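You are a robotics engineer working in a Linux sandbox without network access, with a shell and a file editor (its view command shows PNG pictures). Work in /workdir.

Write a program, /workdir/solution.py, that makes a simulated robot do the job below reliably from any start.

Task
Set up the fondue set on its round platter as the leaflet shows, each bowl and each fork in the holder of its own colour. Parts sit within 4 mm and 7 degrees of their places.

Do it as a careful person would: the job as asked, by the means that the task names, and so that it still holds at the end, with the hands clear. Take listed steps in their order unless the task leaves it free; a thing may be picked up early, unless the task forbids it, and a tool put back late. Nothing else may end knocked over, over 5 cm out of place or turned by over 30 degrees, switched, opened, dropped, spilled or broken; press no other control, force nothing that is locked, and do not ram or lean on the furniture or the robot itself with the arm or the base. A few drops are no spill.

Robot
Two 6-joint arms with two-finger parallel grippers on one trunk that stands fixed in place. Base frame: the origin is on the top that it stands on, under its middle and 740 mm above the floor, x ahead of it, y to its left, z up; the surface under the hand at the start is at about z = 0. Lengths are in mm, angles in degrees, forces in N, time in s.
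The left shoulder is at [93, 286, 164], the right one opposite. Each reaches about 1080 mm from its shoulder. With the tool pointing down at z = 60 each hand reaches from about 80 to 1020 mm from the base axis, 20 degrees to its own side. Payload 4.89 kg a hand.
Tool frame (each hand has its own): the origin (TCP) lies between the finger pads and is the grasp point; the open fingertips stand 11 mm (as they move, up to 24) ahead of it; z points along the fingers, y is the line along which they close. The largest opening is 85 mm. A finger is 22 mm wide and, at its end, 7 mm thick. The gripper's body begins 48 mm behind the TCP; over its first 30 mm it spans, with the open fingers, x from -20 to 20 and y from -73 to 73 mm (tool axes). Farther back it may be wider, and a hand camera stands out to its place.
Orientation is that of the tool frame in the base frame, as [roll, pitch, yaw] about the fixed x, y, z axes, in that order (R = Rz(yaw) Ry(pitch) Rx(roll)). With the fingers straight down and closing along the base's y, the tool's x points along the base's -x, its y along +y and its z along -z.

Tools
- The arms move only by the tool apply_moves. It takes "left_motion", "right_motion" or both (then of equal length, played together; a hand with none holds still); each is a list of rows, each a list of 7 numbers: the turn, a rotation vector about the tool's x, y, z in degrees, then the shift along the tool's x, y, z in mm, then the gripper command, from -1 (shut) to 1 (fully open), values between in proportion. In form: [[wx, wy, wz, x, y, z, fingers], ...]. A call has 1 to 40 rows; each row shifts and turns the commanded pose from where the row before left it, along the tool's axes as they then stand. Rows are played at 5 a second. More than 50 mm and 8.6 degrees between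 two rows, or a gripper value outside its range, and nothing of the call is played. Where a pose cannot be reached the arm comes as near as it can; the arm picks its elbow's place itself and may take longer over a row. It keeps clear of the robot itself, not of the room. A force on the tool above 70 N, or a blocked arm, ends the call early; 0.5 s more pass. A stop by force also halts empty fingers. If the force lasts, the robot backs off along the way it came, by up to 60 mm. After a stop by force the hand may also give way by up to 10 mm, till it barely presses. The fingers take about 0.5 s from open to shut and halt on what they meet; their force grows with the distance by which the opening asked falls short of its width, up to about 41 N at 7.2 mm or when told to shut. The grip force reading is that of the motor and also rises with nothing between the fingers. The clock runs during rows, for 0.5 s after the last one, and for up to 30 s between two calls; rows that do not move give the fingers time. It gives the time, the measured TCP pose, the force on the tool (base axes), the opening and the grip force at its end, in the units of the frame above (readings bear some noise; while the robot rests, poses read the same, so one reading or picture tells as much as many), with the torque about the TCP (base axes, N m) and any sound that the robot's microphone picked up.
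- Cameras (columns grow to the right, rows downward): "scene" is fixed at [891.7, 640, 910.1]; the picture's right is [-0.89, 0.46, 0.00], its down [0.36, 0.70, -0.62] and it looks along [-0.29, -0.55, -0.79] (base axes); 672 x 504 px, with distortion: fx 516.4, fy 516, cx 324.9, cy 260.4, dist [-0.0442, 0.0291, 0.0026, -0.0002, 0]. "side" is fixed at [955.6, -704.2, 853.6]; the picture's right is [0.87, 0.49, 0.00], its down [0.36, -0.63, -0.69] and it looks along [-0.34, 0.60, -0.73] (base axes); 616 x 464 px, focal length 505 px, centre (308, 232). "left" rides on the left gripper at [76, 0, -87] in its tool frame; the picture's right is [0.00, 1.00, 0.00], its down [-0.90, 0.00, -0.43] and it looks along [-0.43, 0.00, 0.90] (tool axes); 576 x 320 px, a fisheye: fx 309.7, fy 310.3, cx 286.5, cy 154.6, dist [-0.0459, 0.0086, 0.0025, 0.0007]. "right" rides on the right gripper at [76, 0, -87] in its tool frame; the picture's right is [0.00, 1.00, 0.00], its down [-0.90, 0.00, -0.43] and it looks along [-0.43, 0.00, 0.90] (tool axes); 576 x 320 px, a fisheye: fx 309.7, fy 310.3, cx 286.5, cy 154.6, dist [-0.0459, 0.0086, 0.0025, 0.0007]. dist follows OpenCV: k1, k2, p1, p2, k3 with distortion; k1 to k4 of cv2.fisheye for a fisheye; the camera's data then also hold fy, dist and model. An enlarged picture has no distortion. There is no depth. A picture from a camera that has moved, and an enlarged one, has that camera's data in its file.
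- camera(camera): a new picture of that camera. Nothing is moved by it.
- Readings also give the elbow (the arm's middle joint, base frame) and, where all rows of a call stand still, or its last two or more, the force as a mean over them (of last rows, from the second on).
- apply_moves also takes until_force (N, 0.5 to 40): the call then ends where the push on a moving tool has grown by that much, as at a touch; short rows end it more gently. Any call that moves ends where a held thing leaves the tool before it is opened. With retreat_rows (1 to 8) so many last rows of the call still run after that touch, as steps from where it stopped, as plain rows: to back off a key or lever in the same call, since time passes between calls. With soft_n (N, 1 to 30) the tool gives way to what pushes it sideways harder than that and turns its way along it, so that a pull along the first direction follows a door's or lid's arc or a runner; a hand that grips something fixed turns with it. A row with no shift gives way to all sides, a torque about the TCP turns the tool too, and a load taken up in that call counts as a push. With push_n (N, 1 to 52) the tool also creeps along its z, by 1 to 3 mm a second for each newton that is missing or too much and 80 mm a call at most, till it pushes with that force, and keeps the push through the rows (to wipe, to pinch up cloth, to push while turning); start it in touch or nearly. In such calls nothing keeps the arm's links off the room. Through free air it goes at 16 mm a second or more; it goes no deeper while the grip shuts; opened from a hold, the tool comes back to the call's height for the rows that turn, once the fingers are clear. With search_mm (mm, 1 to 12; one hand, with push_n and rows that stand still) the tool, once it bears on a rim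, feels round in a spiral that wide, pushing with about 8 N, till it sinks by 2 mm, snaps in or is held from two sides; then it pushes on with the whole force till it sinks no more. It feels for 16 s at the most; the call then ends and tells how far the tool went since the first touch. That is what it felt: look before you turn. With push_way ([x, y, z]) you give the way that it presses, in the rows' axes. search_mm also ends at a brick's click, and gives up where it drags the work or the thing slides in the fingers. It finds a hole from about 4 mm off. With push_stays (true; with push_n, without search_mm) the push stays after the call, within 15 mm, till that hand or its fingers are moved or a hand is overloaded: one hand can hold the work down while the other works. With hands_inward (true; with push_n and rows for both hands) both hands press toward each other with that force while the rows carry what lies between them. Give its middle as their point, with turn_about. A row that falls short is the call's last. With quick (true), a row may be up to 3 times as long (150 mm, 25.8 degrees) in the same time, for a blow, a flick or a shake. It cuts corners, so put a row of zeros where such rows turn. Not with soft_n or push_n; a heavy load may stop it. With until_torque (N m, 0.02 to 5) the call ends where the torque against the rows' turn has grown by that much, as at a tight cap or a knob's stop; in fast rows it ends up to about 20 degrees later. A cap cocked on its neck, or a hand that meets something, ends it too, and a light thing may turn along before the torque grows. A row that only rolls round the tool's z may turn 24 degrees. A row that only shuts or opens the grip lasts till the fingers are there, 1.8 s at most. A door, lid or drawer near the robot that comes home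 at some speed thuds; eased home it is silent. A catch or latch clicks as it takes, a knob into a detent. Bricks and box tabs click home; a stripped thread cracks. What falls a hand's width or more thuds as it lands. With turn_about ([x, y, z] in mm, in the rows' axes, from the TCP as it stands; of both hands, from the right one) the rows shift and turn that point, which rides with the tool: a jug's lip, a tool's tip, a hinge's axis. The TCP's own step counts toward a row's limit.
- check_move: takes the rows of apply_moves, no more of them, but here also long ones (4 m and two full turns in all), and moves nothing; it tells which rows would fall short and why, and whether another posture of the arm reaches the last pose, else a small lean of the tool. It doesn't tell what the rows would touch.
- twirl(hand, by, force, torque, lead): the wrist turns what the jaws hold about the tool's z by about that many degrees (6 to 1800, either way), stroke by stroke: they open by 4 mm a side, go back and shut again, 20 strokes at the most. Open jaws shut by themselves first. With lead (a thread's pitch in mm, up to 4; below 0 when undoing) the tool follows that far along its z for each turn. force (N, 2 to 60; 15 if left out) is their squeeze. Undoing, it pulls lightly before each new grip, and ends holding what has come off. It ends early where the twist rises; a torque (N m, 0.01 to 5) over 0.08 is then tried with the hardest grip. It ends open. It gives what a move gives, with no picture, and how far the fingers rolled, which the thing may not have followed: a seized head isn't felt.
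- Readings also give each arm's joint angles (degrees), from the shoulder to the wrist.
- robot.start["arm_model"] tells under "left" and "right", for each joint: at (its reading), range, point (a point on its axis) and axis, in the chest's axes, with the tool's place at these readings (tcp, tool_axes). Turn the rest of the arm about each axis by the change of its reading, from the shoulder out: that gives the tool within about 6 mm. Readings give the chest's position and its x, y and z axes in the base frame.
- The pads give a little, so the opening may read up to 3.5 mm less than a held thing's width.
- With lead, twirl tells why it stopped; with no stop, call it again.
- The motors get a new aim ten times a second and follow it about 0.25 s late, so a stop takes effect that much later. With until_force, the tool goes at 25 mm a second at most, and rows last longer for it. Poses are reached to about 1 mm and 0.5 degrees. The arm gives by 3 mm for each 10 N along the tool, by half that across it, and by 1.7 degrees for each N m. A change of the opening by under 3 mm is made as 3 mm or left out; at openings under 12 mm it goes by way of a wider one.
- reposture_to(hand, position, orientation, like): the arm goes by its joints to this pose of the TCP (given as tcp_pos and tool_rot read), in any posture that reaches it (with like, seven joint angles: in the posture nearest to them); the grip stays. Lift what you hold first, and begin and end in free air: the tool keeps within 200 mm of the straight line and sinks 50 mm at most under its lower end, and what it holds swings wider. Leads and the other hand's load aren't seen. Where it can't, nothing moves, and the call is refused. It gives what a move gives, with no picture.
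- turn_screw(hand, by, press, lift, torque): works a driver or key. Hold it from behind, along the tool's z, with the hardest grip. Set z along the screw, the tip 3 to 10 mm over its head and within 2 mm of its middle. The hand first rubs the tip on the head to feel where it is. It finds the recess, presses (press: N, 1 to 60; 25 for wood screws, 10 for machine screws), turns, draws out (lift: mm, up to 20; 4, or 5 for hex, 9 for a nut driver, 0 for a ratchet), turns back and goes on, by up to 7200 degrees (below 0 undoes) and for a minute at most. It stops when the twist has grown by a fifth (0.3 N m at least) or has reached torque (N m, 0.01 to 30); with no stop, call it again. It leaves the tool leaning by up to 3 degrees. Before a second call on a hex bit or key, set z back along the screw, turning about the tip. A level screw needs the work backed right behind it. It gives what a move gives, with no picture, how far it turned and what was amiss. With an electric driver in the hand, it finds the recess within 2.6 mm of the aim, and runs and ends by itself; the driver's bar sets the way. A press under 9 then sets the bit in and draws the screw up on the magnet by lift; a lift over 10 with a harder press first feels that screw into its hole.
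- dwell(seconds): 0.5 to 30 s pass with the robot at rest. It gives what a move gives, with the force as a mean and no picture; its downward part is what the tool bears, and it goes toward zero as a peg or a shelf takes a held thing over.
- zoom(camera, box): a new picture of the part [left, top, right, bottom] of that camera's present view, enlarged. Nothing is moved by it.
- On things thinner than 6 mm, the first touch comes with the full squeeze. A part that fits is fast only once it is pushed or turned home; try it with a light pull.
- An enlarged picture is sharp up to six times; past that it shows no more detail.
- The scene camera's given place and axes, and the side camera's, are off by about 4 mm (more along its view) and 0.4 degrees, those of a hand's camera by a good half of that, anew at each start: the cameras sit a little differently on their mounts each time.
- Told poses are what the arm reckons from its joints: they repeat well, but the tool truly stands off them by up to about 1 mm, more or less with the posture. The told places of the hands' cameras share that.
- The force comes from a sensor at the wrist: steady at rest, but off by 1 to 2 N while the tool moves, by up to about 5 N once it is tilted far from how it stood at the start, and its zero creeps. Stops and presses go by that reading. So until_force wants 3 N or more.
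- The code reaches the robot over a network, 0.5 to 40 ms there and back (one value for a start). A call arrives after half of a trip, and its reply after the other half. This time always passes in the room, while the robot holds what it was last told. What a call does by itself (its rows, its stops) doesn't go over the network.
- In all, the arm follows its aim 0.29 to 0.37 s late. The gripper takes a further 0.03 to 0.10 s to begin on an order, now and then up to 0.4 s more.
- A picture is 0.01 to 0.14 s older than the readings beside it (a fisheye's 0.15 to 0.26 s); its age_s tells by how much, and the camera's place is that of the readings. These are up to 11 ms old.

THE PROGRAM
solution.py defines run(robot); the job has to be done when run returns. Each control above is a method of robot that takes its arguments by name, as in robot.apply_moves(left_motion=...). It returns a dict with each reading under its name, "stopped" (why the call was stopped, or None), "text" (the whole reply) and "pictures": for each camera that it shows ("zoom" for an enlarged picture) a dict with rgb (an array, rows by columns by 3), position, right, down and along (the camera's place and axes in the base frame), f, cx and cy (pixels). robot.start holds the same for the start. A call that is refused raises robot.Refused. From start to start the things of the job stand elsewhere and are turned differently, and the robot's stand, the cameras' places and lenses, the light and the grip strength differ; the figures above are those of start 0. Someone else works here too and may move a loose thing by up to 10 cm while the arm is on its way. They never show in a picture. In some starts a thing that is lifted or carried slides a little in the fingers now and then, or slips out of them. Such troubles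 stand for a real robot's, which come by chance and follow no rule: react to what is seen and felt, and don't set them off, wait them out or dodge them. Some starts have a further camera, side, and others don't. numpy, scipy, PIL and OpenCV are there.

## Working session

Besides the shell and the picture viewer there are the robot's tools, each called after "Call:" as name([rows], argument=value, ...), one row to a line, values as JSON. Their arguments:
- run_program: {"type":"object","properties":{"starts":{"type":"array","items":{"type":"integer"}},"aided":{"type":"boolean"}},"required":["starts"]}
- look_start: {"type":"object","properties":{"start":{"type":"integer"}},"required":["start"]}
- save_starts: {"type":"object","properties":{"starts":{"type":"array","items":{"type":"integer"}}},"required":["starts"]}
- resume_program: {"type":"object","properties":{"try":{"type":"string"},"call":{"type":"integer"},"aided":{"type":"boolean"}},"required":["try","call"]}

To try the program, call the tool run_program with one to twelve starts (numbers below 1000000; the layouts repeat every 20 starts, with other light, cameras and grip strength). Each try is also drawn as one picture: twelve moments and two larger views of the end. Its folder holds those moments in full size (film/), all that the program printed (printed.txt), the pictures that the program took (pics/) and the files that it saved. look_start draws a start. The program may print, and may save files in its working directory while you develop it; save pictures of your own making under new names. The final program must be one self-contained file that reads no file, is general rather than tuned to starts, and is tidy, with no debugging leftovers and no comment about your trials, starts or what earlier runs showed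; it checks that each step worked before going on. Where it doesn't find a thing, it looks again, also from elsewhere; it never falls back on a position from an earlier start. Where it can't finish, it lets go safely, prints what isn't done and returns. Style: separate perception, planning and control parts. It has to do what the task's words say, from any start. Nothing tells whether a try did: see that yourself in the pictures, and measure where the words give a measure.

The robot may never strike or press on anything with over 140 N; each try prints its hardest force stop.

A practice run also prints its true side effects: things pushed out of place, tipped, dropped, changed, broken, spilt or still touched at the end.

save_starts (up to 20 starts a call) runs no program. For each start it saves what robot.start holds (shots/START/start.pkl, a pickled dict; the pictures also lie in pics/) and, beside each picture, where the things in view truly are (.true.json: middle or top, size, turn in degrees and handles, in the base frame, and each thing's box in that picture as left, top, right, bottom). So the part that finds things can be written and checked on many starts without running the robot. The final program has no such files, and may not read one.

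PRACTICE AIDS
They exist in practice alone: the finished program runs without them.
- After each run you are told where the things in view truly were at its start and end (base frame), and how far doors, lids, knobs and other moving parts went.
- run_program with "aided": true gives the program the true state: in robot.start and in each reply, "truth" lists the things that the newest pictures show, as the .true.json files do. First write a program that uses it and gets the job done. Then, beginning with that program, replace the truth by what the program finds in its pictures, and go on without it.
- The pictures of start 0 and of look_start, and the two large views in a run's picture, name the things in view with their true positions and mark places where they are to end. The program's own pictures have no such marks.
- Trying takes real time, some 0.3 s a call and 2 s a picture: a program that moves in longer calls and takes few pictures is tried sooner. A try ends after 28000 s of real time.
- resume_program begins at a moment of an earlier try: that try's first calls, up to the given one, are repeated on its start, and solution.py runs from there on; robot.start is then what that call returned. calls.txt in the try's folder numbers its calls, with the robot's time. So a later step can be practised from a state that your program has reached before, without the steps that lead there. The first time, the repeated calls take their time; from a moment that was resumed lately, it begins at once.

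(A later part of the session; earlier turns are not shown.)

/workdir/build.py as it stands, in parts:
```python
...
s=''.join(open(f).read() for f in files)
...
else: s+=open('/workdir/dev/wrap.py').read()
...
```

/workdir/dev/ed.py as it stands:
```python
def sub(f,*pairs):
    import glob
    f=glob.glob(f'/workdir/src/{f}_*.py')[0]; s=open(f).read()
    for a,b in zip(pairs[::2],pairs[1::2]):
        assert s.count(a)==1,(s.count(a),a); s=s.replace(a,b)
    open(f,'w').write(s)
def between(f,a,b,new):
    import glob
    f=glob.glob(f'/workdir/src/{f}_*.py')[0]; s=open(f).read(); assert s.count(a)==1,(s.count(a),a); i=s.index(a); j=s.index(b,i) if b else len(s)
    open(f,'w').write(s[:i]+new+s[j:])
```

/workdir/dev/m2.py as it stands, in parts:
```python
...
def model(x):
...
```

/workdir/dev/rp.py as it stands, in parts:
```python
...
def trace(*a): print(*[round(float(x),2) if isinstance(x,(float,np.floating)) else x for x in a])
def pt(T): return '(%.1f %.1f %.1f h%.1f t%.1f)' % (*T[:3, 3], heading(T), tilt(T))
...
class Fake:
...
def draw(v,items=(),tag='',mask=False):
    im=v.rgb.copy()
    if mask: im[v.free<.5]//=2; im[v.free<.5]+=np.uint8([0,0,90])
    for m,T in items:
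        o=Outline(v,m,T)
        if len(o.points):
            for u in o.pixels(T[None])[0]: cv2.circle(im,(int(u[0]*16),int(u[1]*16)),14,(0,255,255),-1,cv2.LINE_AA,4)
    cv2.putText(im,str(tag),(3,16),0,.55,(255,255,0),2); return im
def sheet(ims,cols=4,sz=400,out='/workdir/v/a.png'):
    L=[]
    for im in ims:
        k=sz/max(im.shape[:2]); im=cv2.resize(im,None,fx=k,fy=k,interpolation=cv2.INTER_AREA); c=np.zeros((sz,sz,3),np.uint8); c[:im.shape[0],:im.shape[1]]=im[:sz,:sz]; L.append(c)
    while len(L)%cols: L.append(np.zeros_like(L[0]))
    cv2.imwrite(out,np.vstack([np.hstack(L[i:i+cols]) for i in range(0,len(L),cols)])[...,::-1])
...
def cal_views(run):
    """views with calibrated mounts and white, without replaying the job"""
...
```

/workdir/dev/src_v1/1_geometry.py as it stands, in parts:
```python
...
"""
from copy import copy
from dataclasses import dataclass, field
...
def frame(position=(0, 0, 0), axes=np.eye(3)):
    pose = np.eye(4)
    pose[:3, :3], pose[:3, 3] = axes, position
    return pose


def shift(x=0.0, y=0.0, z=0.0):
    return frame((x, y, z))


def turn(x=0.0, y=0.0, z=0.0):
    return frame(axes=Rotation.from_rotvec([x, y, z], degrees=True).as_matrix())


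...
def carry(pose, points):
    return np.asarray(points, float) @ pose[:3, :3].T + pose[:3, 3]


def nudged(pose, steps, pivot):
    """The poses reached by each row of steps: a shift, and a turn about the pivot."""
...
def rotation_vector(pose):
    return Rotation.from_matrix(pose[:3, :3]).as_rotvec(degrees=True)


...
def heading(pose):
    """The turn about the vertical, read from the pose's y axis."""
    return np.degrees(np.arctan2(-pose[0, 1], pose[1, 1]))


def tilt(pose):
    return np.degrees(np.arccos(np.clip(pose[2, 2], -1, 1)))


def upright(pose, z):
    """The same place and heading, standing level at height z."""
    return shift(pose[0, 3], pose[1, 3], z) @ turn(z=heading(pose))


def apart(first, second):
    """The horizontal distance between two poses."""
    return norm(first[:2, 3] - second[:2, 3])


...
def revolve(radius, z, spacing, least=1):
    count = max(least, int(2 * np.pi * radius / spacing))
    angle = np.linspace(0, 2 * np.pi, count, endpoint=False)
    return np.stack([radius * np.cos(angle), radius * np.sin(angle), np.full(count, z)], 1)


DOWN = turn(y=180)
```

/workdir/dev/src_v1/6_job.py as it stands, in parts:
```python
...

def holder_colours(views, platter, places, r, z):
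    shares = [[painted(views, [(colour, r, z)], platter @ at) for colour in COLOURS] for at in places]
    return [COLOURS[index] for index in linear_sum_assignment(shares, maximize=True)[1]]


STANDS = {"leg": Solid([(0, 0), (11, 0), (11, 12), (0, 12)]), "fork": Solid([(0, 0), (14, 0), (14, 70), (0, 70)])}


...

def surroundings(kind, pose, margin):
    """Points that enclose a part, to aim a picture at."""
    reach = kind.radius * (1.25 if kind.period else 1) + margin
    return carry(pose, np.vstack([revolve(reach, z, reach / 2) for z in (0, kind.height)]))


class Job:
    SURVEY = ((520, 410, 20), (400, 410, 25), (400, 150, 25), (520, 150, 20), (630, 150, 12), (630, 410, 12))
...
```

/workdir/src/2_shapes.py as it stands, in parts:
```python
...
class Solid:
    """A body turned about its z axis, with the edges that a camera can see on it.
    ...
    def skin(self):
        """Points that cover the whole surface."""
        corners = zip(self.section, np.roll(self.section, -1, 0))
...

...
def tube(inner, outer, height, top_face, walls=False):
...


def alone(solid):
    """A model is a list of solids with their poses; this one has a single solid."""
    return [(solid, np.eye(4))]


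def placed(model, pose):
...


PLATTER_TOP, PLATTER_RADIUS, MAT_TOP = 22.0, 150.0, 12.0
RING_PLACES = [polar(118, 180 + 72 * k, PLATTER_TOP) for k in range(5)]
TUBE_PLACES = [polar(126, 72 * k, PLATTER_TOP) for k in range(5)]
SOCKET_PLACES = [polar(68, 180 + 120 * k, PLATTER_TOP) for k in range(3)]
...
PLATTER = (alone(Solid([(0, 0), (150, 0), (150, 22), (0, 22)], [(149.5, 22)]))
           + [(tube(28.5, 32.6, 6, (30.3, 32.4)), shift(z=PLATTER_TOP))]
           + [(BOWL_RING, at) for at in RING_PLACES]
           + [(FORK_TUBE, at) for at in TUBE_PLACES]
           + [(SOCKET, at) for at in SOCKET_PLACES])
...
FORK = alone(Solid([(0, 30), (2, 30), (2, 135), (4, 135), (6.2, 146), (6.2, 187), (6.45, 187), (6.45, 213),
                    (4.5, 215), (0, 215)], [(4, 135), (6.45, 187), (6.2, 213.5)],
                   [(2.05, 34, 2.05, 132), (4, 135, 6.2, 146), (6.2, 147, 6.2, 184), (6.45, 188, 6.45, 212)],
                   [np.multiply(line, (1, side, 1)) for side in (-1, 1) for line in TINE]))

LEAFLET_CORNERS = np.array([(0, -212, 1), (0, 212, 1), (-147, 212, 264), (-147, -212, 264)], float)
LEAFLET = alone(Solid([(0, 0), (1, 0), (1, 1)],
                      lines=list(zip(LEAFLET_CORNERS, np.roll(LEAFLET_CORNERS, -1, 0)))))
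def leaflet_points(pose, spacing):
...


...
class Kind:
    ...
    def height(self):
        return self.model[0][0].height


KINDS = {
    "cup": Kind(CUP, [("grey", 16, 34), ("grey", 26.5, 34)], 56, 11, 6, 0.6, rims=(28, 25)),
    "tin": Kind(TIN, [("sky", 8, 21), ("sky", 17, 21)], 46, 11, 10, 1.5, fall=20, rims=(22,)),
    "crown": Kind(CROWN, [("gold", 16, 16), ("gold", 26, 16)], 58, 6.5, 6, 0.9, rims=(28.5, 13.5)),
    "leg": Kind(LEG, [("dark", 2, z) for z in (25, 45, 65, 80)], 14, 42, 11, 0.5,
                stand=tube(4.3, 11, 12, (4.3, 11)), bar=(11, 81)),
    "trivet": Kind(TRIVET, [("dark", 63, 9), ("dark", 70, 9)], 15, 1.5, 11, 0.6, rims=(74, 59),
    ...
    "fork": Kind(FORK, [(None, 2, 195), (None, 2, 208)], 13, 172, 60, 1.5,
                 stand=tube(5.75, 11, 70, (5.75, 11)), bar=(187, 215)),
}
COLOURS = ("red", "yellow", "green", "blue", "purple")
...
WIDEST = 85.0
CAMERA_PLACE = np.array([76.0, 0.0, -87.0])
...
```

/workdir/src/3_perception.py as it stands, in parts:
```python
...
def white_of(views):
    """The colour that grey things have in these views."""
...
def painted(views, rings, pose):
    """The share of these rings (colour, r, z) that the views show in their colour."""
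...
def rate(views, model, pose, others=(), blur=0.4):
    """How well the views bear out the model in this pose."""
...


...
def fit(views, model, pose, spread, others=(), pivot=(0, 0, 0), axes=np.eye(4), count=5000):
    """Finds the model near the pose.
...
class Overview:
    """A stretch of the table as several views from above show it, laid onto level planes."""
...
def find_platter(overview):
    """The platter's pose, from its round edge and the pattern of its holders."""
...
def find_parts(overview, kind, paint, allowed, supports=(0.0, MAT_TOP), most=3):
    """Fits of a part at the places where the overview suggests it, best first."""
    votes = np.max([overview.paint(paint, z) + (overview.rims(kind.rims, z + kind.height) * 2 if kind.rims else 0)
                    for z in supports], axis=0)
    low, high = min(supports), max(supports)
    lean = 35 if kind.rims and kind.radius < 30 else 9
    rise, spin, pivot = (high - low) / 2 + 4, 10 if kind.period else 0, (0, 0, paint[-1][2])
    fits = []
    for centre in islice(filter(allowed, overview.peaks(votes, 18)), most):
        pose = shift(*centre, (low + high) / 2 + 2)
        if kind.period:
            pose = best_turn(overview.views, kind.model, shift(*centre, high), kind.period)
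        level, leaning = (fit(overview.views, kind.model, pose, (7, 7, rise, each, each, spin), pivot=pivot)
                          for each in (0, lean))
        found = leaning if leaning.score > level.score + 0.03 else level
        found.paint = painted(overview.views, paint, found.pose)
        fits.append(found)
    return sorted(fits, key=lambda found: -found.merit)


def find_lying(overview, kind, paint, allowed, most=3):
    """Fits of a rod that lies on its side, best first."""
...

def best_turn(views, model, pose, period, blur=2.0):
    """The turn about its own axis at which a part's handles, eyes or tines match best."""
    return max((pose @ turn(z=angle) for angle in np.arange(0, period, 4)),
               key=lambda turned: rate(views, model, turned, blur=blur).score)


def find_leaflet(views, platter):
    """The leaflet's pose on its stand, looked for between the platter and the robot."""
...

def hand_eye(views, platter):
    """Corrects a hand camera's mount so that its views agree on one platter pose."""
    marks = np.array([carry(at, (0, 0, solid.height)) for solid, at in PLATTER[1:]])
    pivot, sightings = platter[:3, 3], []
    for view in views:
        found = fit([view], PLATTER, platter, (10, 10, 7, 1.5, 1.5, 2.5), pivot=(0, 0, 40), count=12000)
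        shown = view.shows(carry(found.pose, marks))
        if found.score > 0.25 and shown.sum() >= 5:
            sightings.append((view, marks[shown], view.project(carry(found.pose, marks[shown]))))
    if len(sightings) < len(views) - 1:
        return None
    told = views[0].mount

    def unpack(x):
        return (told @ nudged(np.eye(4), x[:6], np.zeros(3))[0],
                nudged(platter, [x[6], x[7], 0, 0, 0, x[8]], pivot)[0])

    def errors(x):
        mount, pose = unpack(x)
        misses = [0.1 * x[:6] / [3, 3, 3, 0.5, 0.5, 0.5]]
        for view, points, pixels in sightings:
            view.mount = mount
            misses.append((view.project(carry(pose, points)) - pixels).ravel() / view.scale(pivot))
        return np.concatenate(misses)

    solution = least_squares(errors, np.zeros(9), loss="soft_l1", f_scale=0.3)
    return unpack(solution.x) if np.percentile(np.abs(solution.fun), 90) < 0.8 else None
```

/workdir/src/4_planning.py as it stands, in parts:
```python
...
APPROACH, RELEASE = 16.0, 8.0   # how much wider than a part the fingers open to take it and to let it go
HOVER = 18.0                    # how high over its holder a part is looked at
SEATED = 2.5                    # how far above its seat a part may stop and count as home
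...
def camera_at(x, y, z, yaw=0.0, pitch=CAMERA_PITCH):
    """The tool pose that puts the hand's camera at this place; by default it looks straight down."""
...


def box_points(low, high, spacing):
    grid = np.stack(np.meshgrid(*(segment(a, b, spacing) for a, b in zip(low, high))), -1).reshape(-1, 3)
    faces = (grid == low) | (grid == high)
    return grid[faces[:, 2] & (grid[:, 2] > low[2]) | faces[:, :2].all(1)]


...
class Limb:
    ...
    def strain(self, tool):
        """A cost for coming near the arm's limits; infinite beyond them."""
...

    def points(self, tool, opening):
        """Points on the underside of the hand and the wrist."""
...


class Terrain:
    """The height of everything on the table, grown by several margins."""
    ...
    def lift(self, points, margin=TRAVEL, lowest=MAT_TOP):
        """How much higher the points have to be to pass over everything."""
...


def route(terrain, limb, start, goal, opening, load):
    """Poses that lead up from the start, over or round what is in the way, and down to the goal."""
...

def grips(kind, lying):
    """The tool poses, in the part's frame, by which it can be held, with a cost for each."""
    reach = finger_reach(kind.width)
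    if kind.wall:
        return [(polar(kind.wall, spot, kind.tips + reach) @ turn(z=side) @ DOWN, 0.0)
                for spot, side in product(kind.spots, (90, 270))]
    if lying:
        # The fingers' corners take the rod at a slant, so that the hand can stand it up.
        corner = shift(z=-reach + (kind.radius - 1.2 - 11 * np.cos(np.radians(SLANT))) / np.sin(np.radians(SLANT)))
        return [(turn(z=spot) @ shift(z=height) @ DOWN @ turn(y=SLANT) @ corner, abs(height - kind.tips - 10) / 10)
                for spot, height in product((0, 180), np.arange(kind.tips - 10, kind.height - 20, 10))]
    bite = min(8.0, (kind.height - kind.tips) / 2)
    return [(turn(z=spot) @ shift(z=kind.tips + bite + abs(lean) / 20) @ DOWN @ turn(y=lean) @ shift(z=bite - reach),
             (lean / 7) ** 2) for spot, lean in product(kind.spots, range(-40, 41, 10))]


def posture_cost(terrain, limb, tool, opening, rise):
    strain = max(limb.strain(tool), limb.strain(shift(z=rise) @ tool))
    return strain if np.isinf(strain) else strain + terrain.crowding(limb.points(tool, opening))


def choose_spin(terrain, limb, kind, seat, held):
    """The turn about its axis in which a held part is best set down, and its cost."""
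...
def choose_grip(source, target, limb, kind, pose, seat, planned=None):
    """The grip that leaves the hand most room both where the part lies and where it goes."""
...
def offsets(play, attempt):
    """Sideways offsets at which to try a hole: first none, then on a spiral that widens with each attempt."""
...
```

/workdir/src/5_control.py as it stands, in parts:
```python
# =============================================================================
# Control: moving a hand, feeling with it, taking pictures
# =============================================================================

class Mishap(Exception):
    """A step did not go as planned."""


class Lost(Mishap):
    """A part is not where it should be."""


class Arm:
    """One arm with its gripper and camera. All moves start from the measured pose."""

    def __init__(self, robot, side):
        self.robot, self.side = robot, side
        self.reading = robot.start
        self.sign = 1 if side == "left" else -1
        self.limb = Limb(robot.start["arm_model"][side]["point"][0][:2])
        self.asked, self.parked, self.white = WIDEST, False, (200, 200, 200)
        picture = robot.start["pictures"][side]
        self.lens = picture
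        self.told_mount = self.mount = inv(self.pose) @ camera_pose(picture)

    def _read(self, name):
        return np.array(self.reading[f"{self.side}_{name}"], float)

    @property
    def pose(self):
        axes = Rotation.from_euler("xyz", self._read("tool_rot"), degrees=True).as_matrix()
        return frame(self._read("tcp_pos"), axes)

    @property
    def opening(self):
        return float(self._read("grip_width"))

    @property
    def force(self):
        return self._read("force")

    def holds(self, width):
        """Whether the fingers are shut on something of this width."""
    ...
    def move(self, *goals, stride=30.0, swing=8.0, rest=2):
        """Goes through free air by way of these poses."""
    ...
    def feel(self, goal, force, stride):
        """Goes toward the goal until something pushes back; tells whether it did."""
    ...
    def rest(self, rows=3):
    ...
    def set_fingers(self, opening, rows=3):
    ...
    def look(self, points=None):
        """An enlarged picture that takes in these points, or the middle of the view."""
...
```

```bash
cd /workdir && python3 - <<'E'
exec(open('dev/ed.py').read())
open('src/4_scene.py','w').write('''# =============================================================================
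# The scene: what is known of the parts and where they belong
# =============================================================================

@dataclass(eq=False)
class Part:
    """A part of the set. Its seat is given in the platter's frame, and so is its pose once it is fitted."""
    sort: str
    seat: np.ndarray
    colour: str = ""
    holder: "Part" = None
    pose: np.ndarray = None
    fitted: bool = False
    held: np.ndarray = None     # its pose in the tool frame while a hand holds it

    @property
    def name(self):
        return f"{self.colour} {self.sort}".strip()

    @property
    def kind(self):
        return KINDS[self.sort]

    @property
    def paint(self):
        return [(colour or self.colour, r, z) for colour, r, z in self.kind.paint]

    @property
    def in_stand(self):
        return self.kind.stand is not None and tilt(self.pose) < 20

    def raised(self, height):
        """Its pose when lifted: along its own axis out of a stand, else straight up."""
        return self.pose @ shift(z=height) if self.in_stand else shift(z=height) @ self.pose

    def home(self):
        """The pose in which it is set down again where it was taken from."""
        if not self.in_stand:
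            return self.pose
        return upright(self.pose @ shift(z=0.45 * self.kind.stand.height), self.pose[2, 3])


def parts_list(ring_colours, tube_colours):
    """The parts in the leaflet's order."""
    cup = Part("cup", shift(z=PLATTER_TOP))
    trivet = Part("trivet", shift(z=104))
    pan = Part("pan", shift(z=108), holder=trivet)
    return ([cup, Part("tin", shift(z=26), holder=cup), Part("crown", shift(z=50), holder=cup)]
            + [Part("leg", at @ shift(z=1)) for at in SOCKET_PLACES] + [trivet]
            + [Part("bowl", at, colour) for at, colour in zip(RING_PLACES, ring_colours)]
            + [pan, Part("guard", shift(z=173), holder=pan)]
            + [Part("fork", at, colour) for at, colour in zip(TUBE_PLACES, tube_colours)])


class Scene:
    """The platter, the parts, and the other things that the hands have to keep off."""

    def __init__(self):
        self.platter, self.parts, self.stands, self.leaflet = None, [], [], np.zeros((0, 3))

    def pose_of(self, part):
        return self.platter @ part.pose if part.fitted else part.pose

    def seat_of(self, part):
        """The part's seat, centred on the part that carries it."""
        offset = part.holder.pose[:2, 3] if part.holder else (0, 0)
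        return self.platter @ shift(*offset) @ part.seat

    def assembly(self, *without):
        """The platter with the parts that sit firmly on it, as one model."""
        return PLATTER + [each for part in self.parts if part.fitted and part.sort != "fork" and part not in without
                          for each in placed(part.kind.model, part.pose)]

    def solids(self, *without):
        known = [(PLATTER, self.platter)] + [(part.kind.model, self.pose_of(part)) for part in self.parts
                                             if part.pose is not None and part not in without]
        return [each for model, pose in known for each in placed(model, pose)]

    def terrain(self, *without):
        solids = self.solids(*without) + self.stands
        return Terrain(np.vstack([carry(at, solid.skin) for solid, at in solids] + [self.leaflet]))

    def note_stand(self, part):
        """Remembers the stand under an upright rod."""
        at = upright(part.home(), MAT_TOP)
        self.stands = [each for each in self.stands if apart(each[1], at) > 19] + [(part.kind.stand, at)]

    def is_vacant(self, place, part):
        """Whether the part may be at this place, for all that is known of the others."""
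        others = [(other, self.pose_of(other)) for other in self.parts if other.pose is not None and other is not part]
        return all(norm(place - carry(pose, (0, 0, other.paint[-1][2]))[:2]) > other.kind.radius + part.kind.radius / 2
                   for other, pose in others if not other.fitted or pose[2, 3] < 100)


''')
E
git -C /workdir status >/dev/null 2>&1; cd /workdir && mv src/6_job.py src/7_job.py && mv src/5_control.py src/6_control.py && mv src/4_scene.py src/5_scene.py && sed -i "s/\[1-5\]/[1-6]/; s/6_job/7_job/" build.py && sed -i "s/\[1-6\]/[1-7]/" dev/rp.py && python3 - <<'E'
exec(open('/workdir/dev/ed.py').read())
sub(3,'def hand_eye(views, platter):','''def holder_colours(views, platter, places, r, z):
    """The colour of the holder at each of these places, each colour being used once."""
    shares = [[painted(views, [(colour, r, z)], platter @ at) for colour in COLOURS] for at in places]
    return [COLOURS[index] for index in linear_sum_assignment(shares, maximize=True)[1]]


def hand_eye(views, platter):''')
sub(4,'def box_points(','''def surroundings(kind, pose, margin):
    """Points that enclose a part, to aim a picture at."""
    reach = kind.radius * (1.25 if kind.period else 1) + margin
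    return carry(pose, np.vstack([revolve(reach, z, reach / 2) for z in (0, kind.height)]))


def box_points(''')
open('/workdir/src/7_job.py','w').write('''# =============================================================================
# The job
# =============================================================================

class Job:
    """Finds the parts, fits them one by one in the leaflet's order, and checks each step."""
    SWEEP = ((520, 410, 20), (400, 410, 25), (400, 150, 25), (520, 150, 20), (630, 150, 12), (630, 410, 12))
    TRIES = 6

    def __init__(self, robot):
        self.arms = [Arm(robot, side) for side in ("left", "right")]
        self.scene = Scene()

    # ---- getting about

    def rise(self, arm):
        arm.move(shift(z=max(0, 330 - arm.pose[2, 3])) @ arm.pose, rest=0)

    def park(self, arm):
        if not arm.parked:
            self.rise(arm)
            arm.move(camera_at(450, 480 * arm.sign, 470), rest=0)
            arm.parked = True

    def take_turn(self, arm):
        for other in self.arms:
            if other is not arm:
                self.park(other)
        arm.parked = False

    def travel(self, arm, goal, terrain, part=None):
        load = np.zeros((0, 3))
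        if part:
            load = carry(part.held, np.vstack([carry(at, solid.skin[::7]) for solid, at in part.kind.model]))
        arm.move(*route(terrain, arm.limb, arm.pose, goal, max(arm.opening, arm.asked), load))

    # ---- looking round

    def sweep(self):
        """Views from above of the whole table, as a list for each arm."""
        views = {}
        for arm in self.arms:
            self.take_turn(arm)
            self.rise(arm)
            arm.asked, views[arm] = WIDEST, []
            for x, y, pitch in self.SWEEP:
                arm.move(camera_at(x, y * arm.sign, 470, pitch=pitch))
                views[arm].append(arm.look())
        return views

    def calibrate(self, arm):
        """Finds where the hand's camera really sits, from views of the platter with the hand turned."""
        self.take_turn(arm)
        x, y = self.scene.platter[:2, 3]
        for height in (260, 280):
            views = []
            for tool in [camera_at(x - 40, y, height + 160, pitch=18)] + [
                    shift(x, y, height) @ turn(z=yaw) @ DOWN @ shift(50, aside)
                    for yaw, aside in ((-90, 0), (0, -90), (0, 90), (90, 0))]:
                arm.move(tool)
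                views.append(arm.look())
            solved = hand_eye(views, self.scene.platter)
            if solved:
                arm.mount, self.scene.platter = solved
                trace("calibrated", arm.side, pt(solved[0]), pt(solved[1]))
                return views
        raise Mishap(f"the {arm.side} camera could not be calibrated")

    def survey(self):
        """The first look round: finds the platter, calibrates the cameras on it, and finds all else."""
        scene, sweeps = self.scene, self.sweep()
        views = sum(sweeps.values(), [])
        scene.platter = find_platter(Overview(views))
        if scene.platter is None:
            raise Mishap("the platter was not found")
        for arm in self.arms:
            arm.white = white_of(sweeps[arm])
            close = self.calibrate(arm)
            for view in sweeps[arm]:
                view.mount, view.white = arm.mount, arm.white
        scene.parts = parts_list(holder_colours(close, scene.platter, RING_PLACES, 27.2, 6),
                                 holder_colours(close, scene.platter, TUBE_PLACES, 8.7, 60))
        scene.parts[-5:] = sorted(scene.parts[-5:], key=lambda part: scene.seat_of(part)[1, 3])
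        del close
        self.locate(views)

    def take_stock(self):
        """Looks round again and brings the whole scene up to date."""
        scene, views = self.scene, sum(self.sweep().values(), [])
        found = fit(views, scene.assembly(), scene.platter, (10, 10, 0, 0, 0, 4))
        trace("stock", pt(found.pose), found.score)
        platter = found.pose if found.score > 0.2 else find_platter(Overview(views))
        if platter is None:
            raise Mishap("the platter was not found")
        scene.platter = platter
        self.locate(views)

    def locate(self, views):
        """Notes where the leaflet and the loose parts are, and which fitted parts have left their places."""
        scene, overview = self.scene, Overview(views)
        leaflet = find_leaflet(views, scene.platter)
        if leaflet:
            scene.leaflet = leaflet_points(leaflet.pose, 1.5)
            for arm in self.arms:
                arm.limb.obstacle = leaflet_points(leaflet.pose, 15)
        for part in scene.parts:
            part.pose = part.pose if part.fitted else None
        for part in sorted(scene.parts, key=lambda part: (part.sort == "cup", -part.kind.radius)):
            if part.fitted and not self.seems_gone(views, part):
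                continue
            pose = self.spot(overview, part)
            if pose is not None and not (part.fitted and apart(pose, scene.pose_of(part)) < 5):
                part.pose, part.fitted = pose, False
                if part.in_stand:
                    scene.note_stand(part)

    def seems_gone(self, views, part):
        kind, scene = part.kind, self.scene
        lean = 8 * (part.sort == "fork")
        found = fit(views, kind.model, scene.pose_of(part), (2, 2, 1, lean, lean, 0), scene.solids(part), count=1000)
        trace("  there?", part.name, found.score, len(found.scores))
        return bool(found.scores) and found.score < 0.15

    def spot(self, overview, part):
        """The pose of a loose part, if the overview shows it."""
        kind = part.kind
        for find in (find_parts, find_lying) if kind.bar else (find_parts,):
            for found in find(overview, kind, part.paint, lambda place: self.scene.is_vacant(place, part)):
                trace("  spot", part.name, pt(found.pose), found.score, found.paint)
                if found.score > 0.2 and found.paint > 0.4:
                    return found.pose
        return None

    # ---- taking a part up

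    def plan_grip(self, arm, part, planned=None):
        scene = self.scene
        grip, cost = choose_grip(scene.terrain(part), scene.terrain(part, part.holder), arm.limb,
                                 part.kind, part.pose, scene.seat_of(part), planned)
        if grip is None:
            raise Mishap("there is no room to take hold of it")
        trace("grip", part.name, pt(part.pose @ grip @ DOWN), cost)
        return grip

    def inspect(self, arm, part, grip):
        """Looks at a loose part from the side and from over its grip, and ends hovering there."""
        kind, terrain, others = part.kind, self.scene.terrain(), self.scene.solids(part)
        views = []
        for tool in viewpoints(terrain, arm.limb, part.pose, kind, part.raised(kind.clearance) @ grip, arm.asked):
            self.travel(arm, tool, terrain)
            views.append(arm.look(surroundings(kind, part.pose, 12)))
        found = close_fit(views, kind, part.pose, others)
        trace("inspect", part.name, pt(found.pose), np.array(found.scores) * 100, painted(views, part.paint, found.pose))
        if len(found.scores) < 2 or min(found.scores) < 0.2:
            raise Mishap("it is not where it was seen")
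        part.pose = found.pose
        if part.in_stand:
            self.scene.note_stand(part)

    def pick(self, arm, part):
        """Takes the part up and notes its pose in the tool frame."""
        kind = part.kind
        arm.asked = min(WIDEST, kind.width + APPROACH)
        grip = self.plan_grip(arm, part)
        for _ in range(3):
            self.inspect(arm, part, grip)
            planned, grip = grip, self.plan_grip(arm, part, grip)
            if np.array_equal(planned, grip):
                break
        else:
            grip = planned
        tool = part.pose @ grip
        arm.move(part.raised(kind.clearance - 14) @ grip)
        touched = arm.feel(tool, 6, 5)
        trace("at grip", touched, (inv(tool) @ arm.pose)[:3, 3], arm.force)
        if touched and norm(arm.pose[:3, 3] - tool[:3, 3]) > 3:
            raise Mishap("the fingers met something on the way down")
        view = arm.look(surroundings(kind, part.pose, 8))
        found = fit([view], kind.model, part.pose, (3, 3, 2, 1, 1, 2 * bool(kind.period)), self.scene.solids(part),
                    (0, 0, kind.tips), count=1000)
        trace("  confirm", pt(inv(part.pose) @ found.pose), found.score, painted([view], part.paint, found.pose))
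        if found.score < 0.22:
            raise Mishap("it is no longer between the fingers")
        lying_in_hand = inv(arm.pose) @ part.pose
        arm.set_fingers(kind.width - 12, 4)
        part.held = squeezed(lying_in_hand, grip)
        self.check_hold(arm, part)
        arm.move(part.raised(kind.stand.height + 12 if part.in_stand else 20) @ inv(lying_in_hand), stride=10)
        trace("lifted", arm.opening, arm.force)
        self.check_hold(arm, part)

    def check_hold(self, arm, part):
        if not arm.holds(part.kind.width):
            raise Mishap("the fingers do not hold it")

    # ---- setting a part down

    def see_held(self, arm, part, goal):
        """Looks at the held part over its goal and updates its pose in the fingers, which it may have slid in."""
        self.check_hold(arm, part)
        views = [arm.look(np.vstack([surroundings(part.kind, pose, 10) for pose in (arm.pose @ part.held, goal)])),
                 arm.look()]
        part.held = held_pose(views, part.kind, part.held)
        return views

    def see_platter(self, views, part, pose):
        """Updates the platter's pose from views in which this part, at this pose, may hide some of it."""
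        scene = self.scene
        found = fit(views, scene.assembly(part), scene.platter, (6, 6, 3, 0, 0, 3), placed(part.kind.model, pose))
        trace("  platter", pt(found.pose), np.array(found.scores) * 100)
        if found.score < 0.2:
            raise Mishap("the platter is not where it was seen")
        scene.platter = found.pose

    def lower(self, arm, part, goal, attempt=0):
        """Lowers the held part by touch, at one small offset after another; tells whether it went home."""
        kind = part.kind
        for offset in offsets(kind.play, attempt):
            tool = shift(*offset) @ goal @ inv(part.held)
            above = shift(z=kind.depth + 4) @ tool
            arm.move(shift(z=max(0, above[2, 3] - arm.pose[2, 3])) @ arm.pose, above, stride=10)
            touched = arm.feel(tool if kind.fall else shift(z=-5) @ tool, 5, 1.5)
            self.check_hold(arm, part)
            gap = arm.pose[2, 3] - tool[2, 3]
            trace("    gap", touched, (arm.pose - goal @ inv(part.held))[:3, 3], arm.force)
            if gap <= SEATED:
                return touched or kind.fall > 0
        return False

    def seat(self, arm, part):
        """Carries the part to its holder, lowers it until it is home, and lets go."""
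        scene, kind = self.scene, part.kind
        spin, cost = choose_spin(scene.terrain(part, part.holder), arm.limb, kind, scene.seat_of(part), part.held)

        def goal(height=0.0):
            return shift(z=kind.fall + height) @ scene.seat_of(part) @ turn(z=spin)

        trace("seat", pt(goal() @ inv(part.held) @ DOWN), cost)
        self.travel(arm, goal(kind.depth + HOVER) @ inv(part.held), scene.terrain(part), part)
        for attempt in range(4):
            views = self.see_held(arm, part, goal())
            self.see_platter(views, part, arm.pose @ part.held)
            spin = heading(inv(scene.seat_of(part)) @ arm.pose @ part.held) if not kind.period else spin
            if self.lower(arm, part, goal(), attempt):
                part.pose, part.fitted = inv(scene.platter) @ scene.seat_of(part) @ turn(z=spin), True
                return self.let_go(arm, part)
            hover = goal(kind.depth + HOVER) @ inv(part.held)
            arm.move(shift(z=hover[2, 3] - arm.pose[2, 3]) @ arm.pose, stride=10)
        raise Mishap("it does not go into its holder")

    def let_go(self, arm, part):
        kind, part.held = part.kind, None
        arm.set_fingers(max(arm.asked, max(arm.opening, kind.width) + RELEASE))
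        arm.move(shift(z=kind.clearance + 5) @ arm.pose, stride=15)

    def verify(self, arm, part):
        """Looks whether the part that was let go sits in its place."""
        scene, kind = self.scene, part.kind
        arm.set_fingers(WIDEST)
        views = [arm.look(), arm.look(surroundings(kind, scene.pose_of(part), 14))]
        part.fitted = False
        local, part.pose = part.pose, None
        self.see_platter(views, part, scene.platter @ local)
        found = seated_fit(views[1], kind, part.paint, scene.platter @ local, scene.solids())
        if found is None:
            raise Mishap("it does not sit in its place")
        part.pose, part.fitted = inv(scene.platter) @ found.pose, True

    def put_back(self, arm, part):
        """Sets a held part down where it was taken from."""
        goal = part.home()
        rise = part.kind.stand.height + 12 if part.in_stand else 20
        self.travel(arm, shift(z=rise) @ goal @ inv(part.held), self.scene.terrain(part), part)
        self.see_held(arm, part, goal)
        if not (part.in_stand and any(self.lower(arm, part, goal, attempt) for attempt in range(3))):
            arm.feel(shift(z=-15) @ goal @ inv(part.held), 5, 2)

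    def free_hand(self, arm, part):
        """After a mishap: sets down what the hand holds, opens it and draws it back."""
        arm.rest()
        if part.held is not None and arm.holds(part.kind.width):
            try:
                self.put_back(arm, part)
            except Mishap:
                if arm.holds(part.kind.width):
                    arm.feel(shift(z=-(arm.pose @ part.held)[2, 3] - 5) @ arm.pose, 5, 4)
        self.let_go(arm, part)

    # ---- the whole

    def install(self, part):
        """One try at fitting a part; tells whether it was then seen in its place."""
        if part.pose is None:
            print(f"{part.name}: not found")
            return False
        arm = min(self.arms, key=lambda arm: norm(part.pose[:2, 3] - arm.limb.base))
        self.take_turn(arm)
        try:
            self.pick(arm, part)
            self.seat(arm, part)
            self.verify(arm, part)
            return True
        except Mishap as mishap:
            print(f"{part.name}: {mishap}")
            trace("MISHAP", part.name, mishap)
            self.free_hand(arm, part)
            return False

    def assemble(self):
        """Fits the parts in order. After each mishap, and at the end, everything is looked over again."""
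        tries = Counter()
        while missing := [part for part in self.scene.parts if not part.fitted]:
            tries[missing[0]] += 1
            if tries[missing[0]] > self.TRIES:
                return
            if not self.install(missing[0]) or len(missing) == 1:
                self.take_stock()

    def run(self):
        try:
            self.survey()
            self.assemble()
        except Mishap as mishap:
            print(f"Stopped: {mishap}")
        for arm in self.arms:
            with suppress(Mishap):
                self.park(arm)
        missing = [part.name for part in self.scene.parts if not part.fitted]
        if missing or not self.scene.parts:
            print("Not done:", ", ".join(missing) or "everything")
        else:
            print("The fondue set is complete.")


def run(robot):
    Job(robot).run()
''')
sub(1,'from copy import copy','from collections import Counter\nfrom contextlib import suppress\nfrom copy import copy')
sub(2,'''        return self.model[0][0].height
''','''        return self.model[0][0].height

    @property
    def clearance(self):
        """How far the hand rises from its grip to hover clear of the part."""
        return self.height - self.tips + 20 + 0.5 * self.radius
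''')
sub(3,'def best_turn(','''def close_fit(views, kind, pose, others):
    """A loose part's pose from close views; one that stands level is set square on its support."""
    pivot, spin = (0, 0, kind.paint[-1][2]), 8 * bool(kind.period)
    lean = 9 if kind.stand else 20 if kind.radius < 30 else 6
    found = fit(views, kind.model, pose, (8, 8, 8, lean, lean, spin), others, pivot, pose, 9000)
    if tilt(found.pose) > 3 or kind.model is FORK:
        return found
    x, y, z = carry(found.pose, pivot) - pivot
    support = min((0, MAT_TOP + bool(kind.stand), PLATTER_TOP), key=lambda height: abs(height - z))
    z, rise = (support, 0) if abs(support - z) < 2.5 else (z, 2)
    level = shift(x, y, z) @ turn(z=heading(found.pose))
    return fit(views, kind.model, level, (2, 2, rise, 0, 0, spin / 4), others, pivot, count=500)


def held_pose(views, kind, held):
    """A held part's pose in the tool frame: about as it was, or else slid and turned between the pads."""
    tool, pivot = views[0].tool, carry(inv(held), (0, 0, 12))
    if kind.model is FORK:
        held = inv(tool) @ best_turn(views[:1], FORK, tool @ held, 180, blur=0.7)
    spreads = (((1.5, 3, 1.5, 2, 1, 1.5), (6, 3, 14, 4, 12, 3)) if kind.wall else
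               ((1.5, 3, 1.5, 0.5, 3 if kind.stand else 1, 0), (6, 3, 14, 1, 12, 0)))
    still, slid = (fit(views, kind.model, tool @ held, spread, (), pivot, tool) for spread in spreads)
    trace("  held", *[x for f in (still, slid) for x in (carry(inv(tool) @ f.pose, pivot) - (0, 0, 12), rotation_vector(inv(tool) @ f.pose @ inv(held)), f.score)])
    return inv(tool) @ (slid if slid.score > still.score + 0.04 else still).pose


def seated_fit(view, kind, paint, seat, others):
    """The fit of a part that the view shows in its seat; None if it is not there or sits askew."""
    lean, spin = 8 * (kind.model is FORK), 5 * bool(kind.period)
    pivot = (0, 0, 0 if lean else paint[-1][2])
    seated, free = (fit([view], kind.model, seat, spread, others, pivot)
                    for spread in ((3.5, 3.5, 1, lean, lean, spin), (7, 7, 9, 12, 12, spin)))
    share = painted([view], paint, seated.pose)
    trace("  verify", *[x for f in (seated, free) for x in (pt(inv(seat) @ f.pose), f.score)], share)
    return seated if seated.score > max(0.22, free.score - 0.12) and share > 0.4 else None


def best_turn(''')
sub(4,'def grips(kind, lying):','''def viewpoints(terrain, limb, pose, kind, hover, opening):
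    """Two tool poses from which to look at a part: one off to the side, then the one over its grip."""
    def clear(tool):
        return shift(z=terrain.lift(limb.points(tool, opening), 14)) @ tool

    hover, top = clear(hover), carry(pose, (0, 0, kind.height))
    drop = carry(hover, CAMERA_PLACE)[2] - top[2] + 40
    middle = carry(inv(hover), top)[1]
    sides = [clear(shift(-back, 0, 40) @ hover @ shift(-15, middle + side * 0.45 * drop))
             for back, side in product((0, 30, 60), (-1, 1))]
    return min(sides, key=lambda tool: tool[2, 3] + 0.3 * apart(tool, hover)
               + 0.1 * norm(tool[:2, 3] - limb.base) + 3 * limb.strain(tool)), hover


def grips(kind, lying):''',
'def posture_cost(','''def squeezed(held, grip):
    """Where a part comes to lie in the tool frame when the pads close on it and square it up."""
    roll = np.degrees(np.arcsin(held[1, 2]))
    axis = np.cross(held[:3, 2], (0, 1, 0))
    squared = nudged(held, [0, 0, 0, *(-roll * axis / norm(axis))], np.zeros(3))[0]
    return shift(y=-(squared @ grip)[1, 3]) @ squared


def posture_cost(''')
E
python3 build.py; python3 - <<'E'
exec(open('/workdir/dev/rp.py').read())
g=grips(KINDS['fork'],False)[4][0]; h=turn(x=1.2,y=.5)@shift(.3,1,0)@inv(g); s=squeezed(h,g); print(h[:3,2],s[:3,2],(s@g)[:3,3])
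C=load('014_start7'); rb=Fake(C); job=Job(rb); t=time.time(); job.survey(); print(time.time()-t)
sw=[v for k,v in cal_views('014_start7')[0].items() if 394<=k<=405]; ov=Overview(sw)
for name in ('fork','leg'):
  K=KINDS[name]
  for f in find_lying(ov,K,[('yellow' if name=='fork' else 'dark',2,1)],lambda p:True,4): print(name,pt(f.pose),carry(f.pose,(0,0,K.height/2)),round(f.score,2),round(f.paint,2))
E
```

```text
1600 lines
[-0.01  0.02 -1.  ] [-0.01  0.   -1.  ] [ 0.3  0.  -0. ]
calibrated left (72.5 2.9 -81.2 h90.2 t25.5) (545.2 14.5 0.0 h0.1 t0.0)
calibrated right (72.4 -2.6 -84.4 h89.8 t25.7) (546.3 12.3 0.0 h0.2 t0.0)
  spot guard (465.5 354.9 10.0 h0.0 t0.0) 0.44 1.0
  spot trivet (640.8 -258.7 12.2 h1.2 t0.0) 0.53 1.0
  spot pan (483.1 -372.0 11.9 h46.0 t0.0) 0.58 0.82
  spot crown (726.9 -437.3 10.6 h0.2 t28.3) 0.47 0.98
  spot red bowl (507.9 214.3 12.3 h0.0 t0.0) 0.47 0.86
  spot yellow bowl (588.2 353.7 11.7 h0.0 t0.0) 0.5 0.87
  spot green bowl (680.7 214.2 12.2 h0.0 t0.0) 0.37 0.87
  spot blue bowl (330.4 177.3 0.3 h-0.0 t0.0) 0.48 0.92
  spot purple bowl (593.6 214.2 12.6 h0.0 t0.0) 0.42 0.92
  spot tin (513.3 -196.5 11.8 h0.0 t0.0) 0.49 0.8
  spot leg (680.7 291.8 13.1 h-0.0 t0.0) 0.53 1.0
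  spot leg (681.5 383.7 11.9 h-0.0 t0.0) 0.51 1.0
  spot leg (680.9 337.7 12.6 h0.0 t0.0) 0.51 1.0
  spot yellow fork (552.8 444.8 9.3 h-0.0 t2.5) 0.22 0.97
  spot red fork (630.1 444.0 11.1 h-0.0 t1.9) 0.29 0.99
  spot green fork (738.6 450.9 12.9 h0.2 t8.6) 0.28 0.99
  spot purple fork (675.6 442.2 12.5 h-0.0 t0.0) 0.19 0.99
  spot purple fork (453.2 11.4 10.8 h-0.3 t8.6) 0.21 0.65
  spot blue fork (589.3 448.0 12.5 h-0.0 t3.3) 0.22 0.99
  spot cup (427.8 -216.3 12.4 h0.0 t0.0) 0.39 0.99
51.644888162612915
fork (547.2 389.2 10.6 h-13.3 t89.4) [651.84 364.46  11.83] 0.34 1.0
fork (573.7 382.0 14.2 h-13.0 t91.1) [678.4  357.76  12.08] 0.32 0.05
fork (718.6 140.1 24.8 h90.5 t87.2) [717.65 247.52  29.99] 0.19 0.04
fork (447.9 80.6 30.9 h-76.3 t90.7) [473.39 -23.82  29.53] 0.06 0.31
leg (375.7 -21.7 30.1 h-9.4 t91.0) [421.07 -29.19  29.33] 0.27 0.99
leg (589.3 176.3 8.8 h-170.7 t89.9) [543.96 168.83   8.88] 0.16 0.72
leg (353.0 -41.9 7.3 h2.4 t92.4) [398.9  -40.     5.44] 0.14 0.72
leg (663.5 129.5 30.1 h-155.7 t91.6) [621.62 110.6   28.88] 0.13 0.73
```

```bash
cd /workdir && cat > /tmp/sv.py <<'E'
exec(open('/workdir/dev/rp.py').read())
for r in ('014_start7','014_start11','014_start3','014_start9','014_start12','014_start0'):
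    V,P,C=cal_views(r); ks=list(V)[:12]
    for k in ks: V[k]._fields={}; V[k]._paints={}
    pickle.dump(([V[k] for k in ks],P),open(f'/workdir/dev/sv_{r[9:]}.pkl','wb'))
E
python3 /tmp/sv.py; python3 - <<'E'
exec(open('/workdir/dev/rp.py').read())
vs,P=pickle.load(open('/workdir/dev/sv_7.pkl','rb'))
Ts=[shift(553+38*i,442,119)@turn(y=5.15)@shift(z=-107.5) for i in range(5)]
for T in Ts:
    st=[(KINDS['fork'].stand,upright(T@shift(z=30),12))]
    print(np.array(rate(vs,FORK,T).scores),np.array(rate(vs,FORK,T,st).scores),np.array(rate(vs,FORK,T,st,1.5).scores))
sheet([draw(v,[(FORK,T) for T in Ts]) for v in (vs[0],vs[1],vs[5])],3,576)
E
```

```text
[ 0.15  0.21 -0.11 -0.    0.14] [0.19 0.27 0.29] [0.18 0.35 0.42]
[0.19 0.14 0.01 0.24] [0.28 0.16 0.31] [0.32 0.27 0.32]
[0.29 0.15 0.03 0.18] [0.35 0.2 ] [0.42 0.26]
[ 0.18  0.04 -0.1  -0.25  0.11] [0.22 0.14] [0.38 0.16]
[0.19 0.19 0.   0.18] [0.25 0.26] [0.33 0.29]
```

View /workdir/v/a.png

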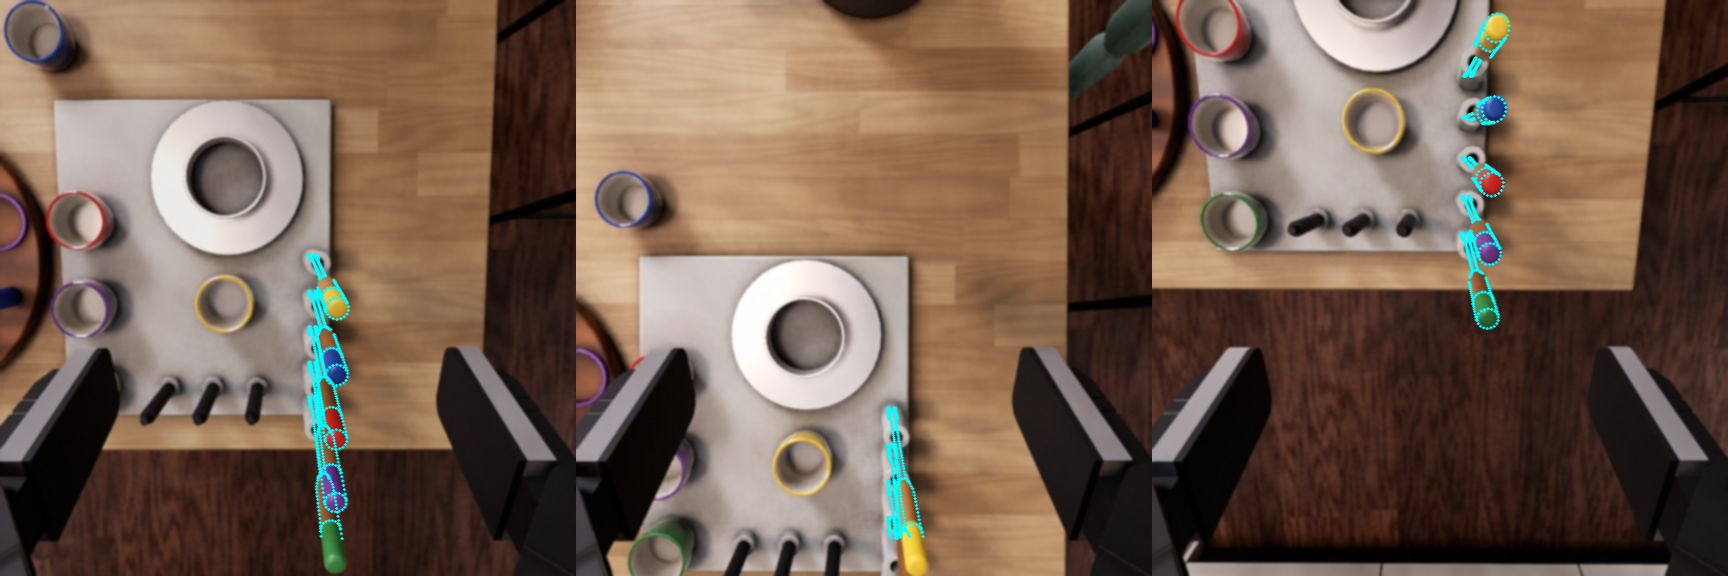

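```bash
cd /workdir && python3 - <<'E'
exec(open('/workdir/dev/ed.py').read())
sub(2,'''
LEAFLET_CORNERS =''','''CAP = alone(Solid([(0, 187), (6.45, 187), (6.45, 213), (4.5, 215), (0, 215)],
                  [(6.45, 187), (6.2, 213.5)], [(6.45, 188, 6.45, 212)], plain=True))

LEAFLET_CORNERS =''',
'stand=tube(4.3, 11, 12, (4.3, 11))','stand=post(11, 12)','stand=tube(5.75, 11, 70, (5.75, 11))','stand=post(11, 70)',
'def alone(solid):','''def post(radius, height):
    return Solid([(0, 0), (radius, 0), (radius, height), (0, height)])


def alone(solid):''')
sub(3,'''    lean = 35 if kind.rims and kind.radius < 30 else 9
''','''    model = CAP if kind.model is FORK else kind.model
    leans = (0,) if kind.stand else (0, 35 if kind.radius < 30 else 9)
''','''        level, leaning = (fit(overview.views, kind.model, pose, (7, 7, rise, each, each, spin), pivot=pivot)
                          for each in (0, lean))
        found = leaning if leaning.score > level.score + 0.03 else level
''','''        found = max((fit(overview.views, model, pose, (7, 7, rise, lean, lean, spin), pivot=pivot) for lean in leans),
                    key=lambda found: found.score - 0.03 * (tilt(found.pose) > 0.1))
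''','''    found = fit(views, kind.model, pose, (8, 8, 8, lean, lean, spin), others, pivot, pose, 9000)
''','''    if kind.stand and tilt(pose) < 20:
        others = others + [(kind.stand, pose)]
    found = fit(views, kind.model, pose, (8, 8, 8, lean, lean, spin), others, pivot, pose, 9000)
''')
sub(7,'''(3, 3, 2, 1, 1, 2 * bool(kind.period)), self.scene.solids(part),
                    (0, 0, kind.tips), count=1000)''','''(3, 3, 2, 1, 1, 2 * bool(kind.period)),
                    self.scene.solids(part) + self.scene.stands, (0, 0, kind.tips), count=1000)''')
E
python3 - <<'E'
exec(open('/workdir/dev/rp.py').read())
K=KINDS['fork']
for s in (7,11,3,9,12,0):
    vs,P=pickle.load(open(f'/workdir/dev/sv_{s}.pkl','rb')); ov=Overview(vs); o=[]
    for c in COLOURS:
        F=find_parts(ov,K,[(c,r,z) for _,r,z in K.paint],lambda p:True); f=F[0]
        o.append('%.0f,%.0f,%.0f %.2f/%.2f (%s)'%(*f.pose[:3,3],f.score,f.paint,' '.join('%.2f/%.2f'%(g.score,g.paint) for g in F[1:2])))
    print(s,' | '.join(o))
V=pickle.load(open('/workdir/dev/forkv.pkl','rb'))
for v in V.values(): v._fields={}; v._paints={}
for p in ((561,442,12),(563,445,16),(559,440,8)):
    f=close_fit([V[343],V[345]],K,shift(*p),[]); print(pt(f.pose),f.scores)
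E
```

```text
7 638,442,12 0.39/0.99 (0.45/0.61) | 561,442,8 0.43/0.96 (0.36/0.26) | 712,442,11 0.49/0.99 (0.18/0.90) | 600,442,11 0.45/0.99 (0.36/0.37) | 675,442,13 0.42/0.99 (0.29/0.66)
11 636,443,11 0.40/0.99 (0.21/0.42) | 560,443,8 0.40/0.98 (0.34/0.26) | 712,442,9 0.50/0.99 (0.43/0.63) | 599,442,10 0.48/0.99 (0.30/0.34) | 675,443,11 0.44/0.99 (0.17/0.35)
3 638,442,10 0.40/0.99 (0.27/0.62) | 561,442,8 0.35/0.98 (0.30/0.24) | 716,443,5 0.43/0.98 (0.17/0.89) | 600,442,10 0.42/0.99 (0.32/0.36) | 675,442,11 0.38/0.99 (0.21/0.46)
9 637,442,7 0.42/0.98 (0.09/0.81) | 561,443,6 0.36/0.87 (0.35/0.50) | 713,442,8 0.53/0.98 (0.30/0.85) | 599,443,6 0.41/0.99 (0.33/0.35) | 675,442,8 0.46/0.99 (0.17/0.34)
12 637,441,10 0.41/0.99 (0.18/0.34) | 560,440,6 0.36/0.98 (0.33/0.24) | 712,441,7 0.45/0.98 (0.23/0.93) | 599,441,10 0.44/0.99 (0.32/0.34) | 675,441,10 0.43/0.99 (0.17/0.40)
0 638,443,10 0.42/0.99 (0.15/0.41) | 561,443,6 0.34/0.99 (0.25/0.18) | 716,444,4 0.42/0.98 (0.16/0.97) | 599,443,6 0.40/0.99 (0.35/0.36) | 676,443,10 0.41/0.99 (0.31/0.46)
(543.8 442.3 10.5 h0.0 t5.0) [0.36647698283195496, 0.36228466033935547]
(543.8 442.3 10.5 h0.0 t5.1) [0.36788710951805115, 0.3625725209712982]
(543.8 442.3 10.4 h0.0 t5.0) [0.38105329871177673, 0.3573858141899109]
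```

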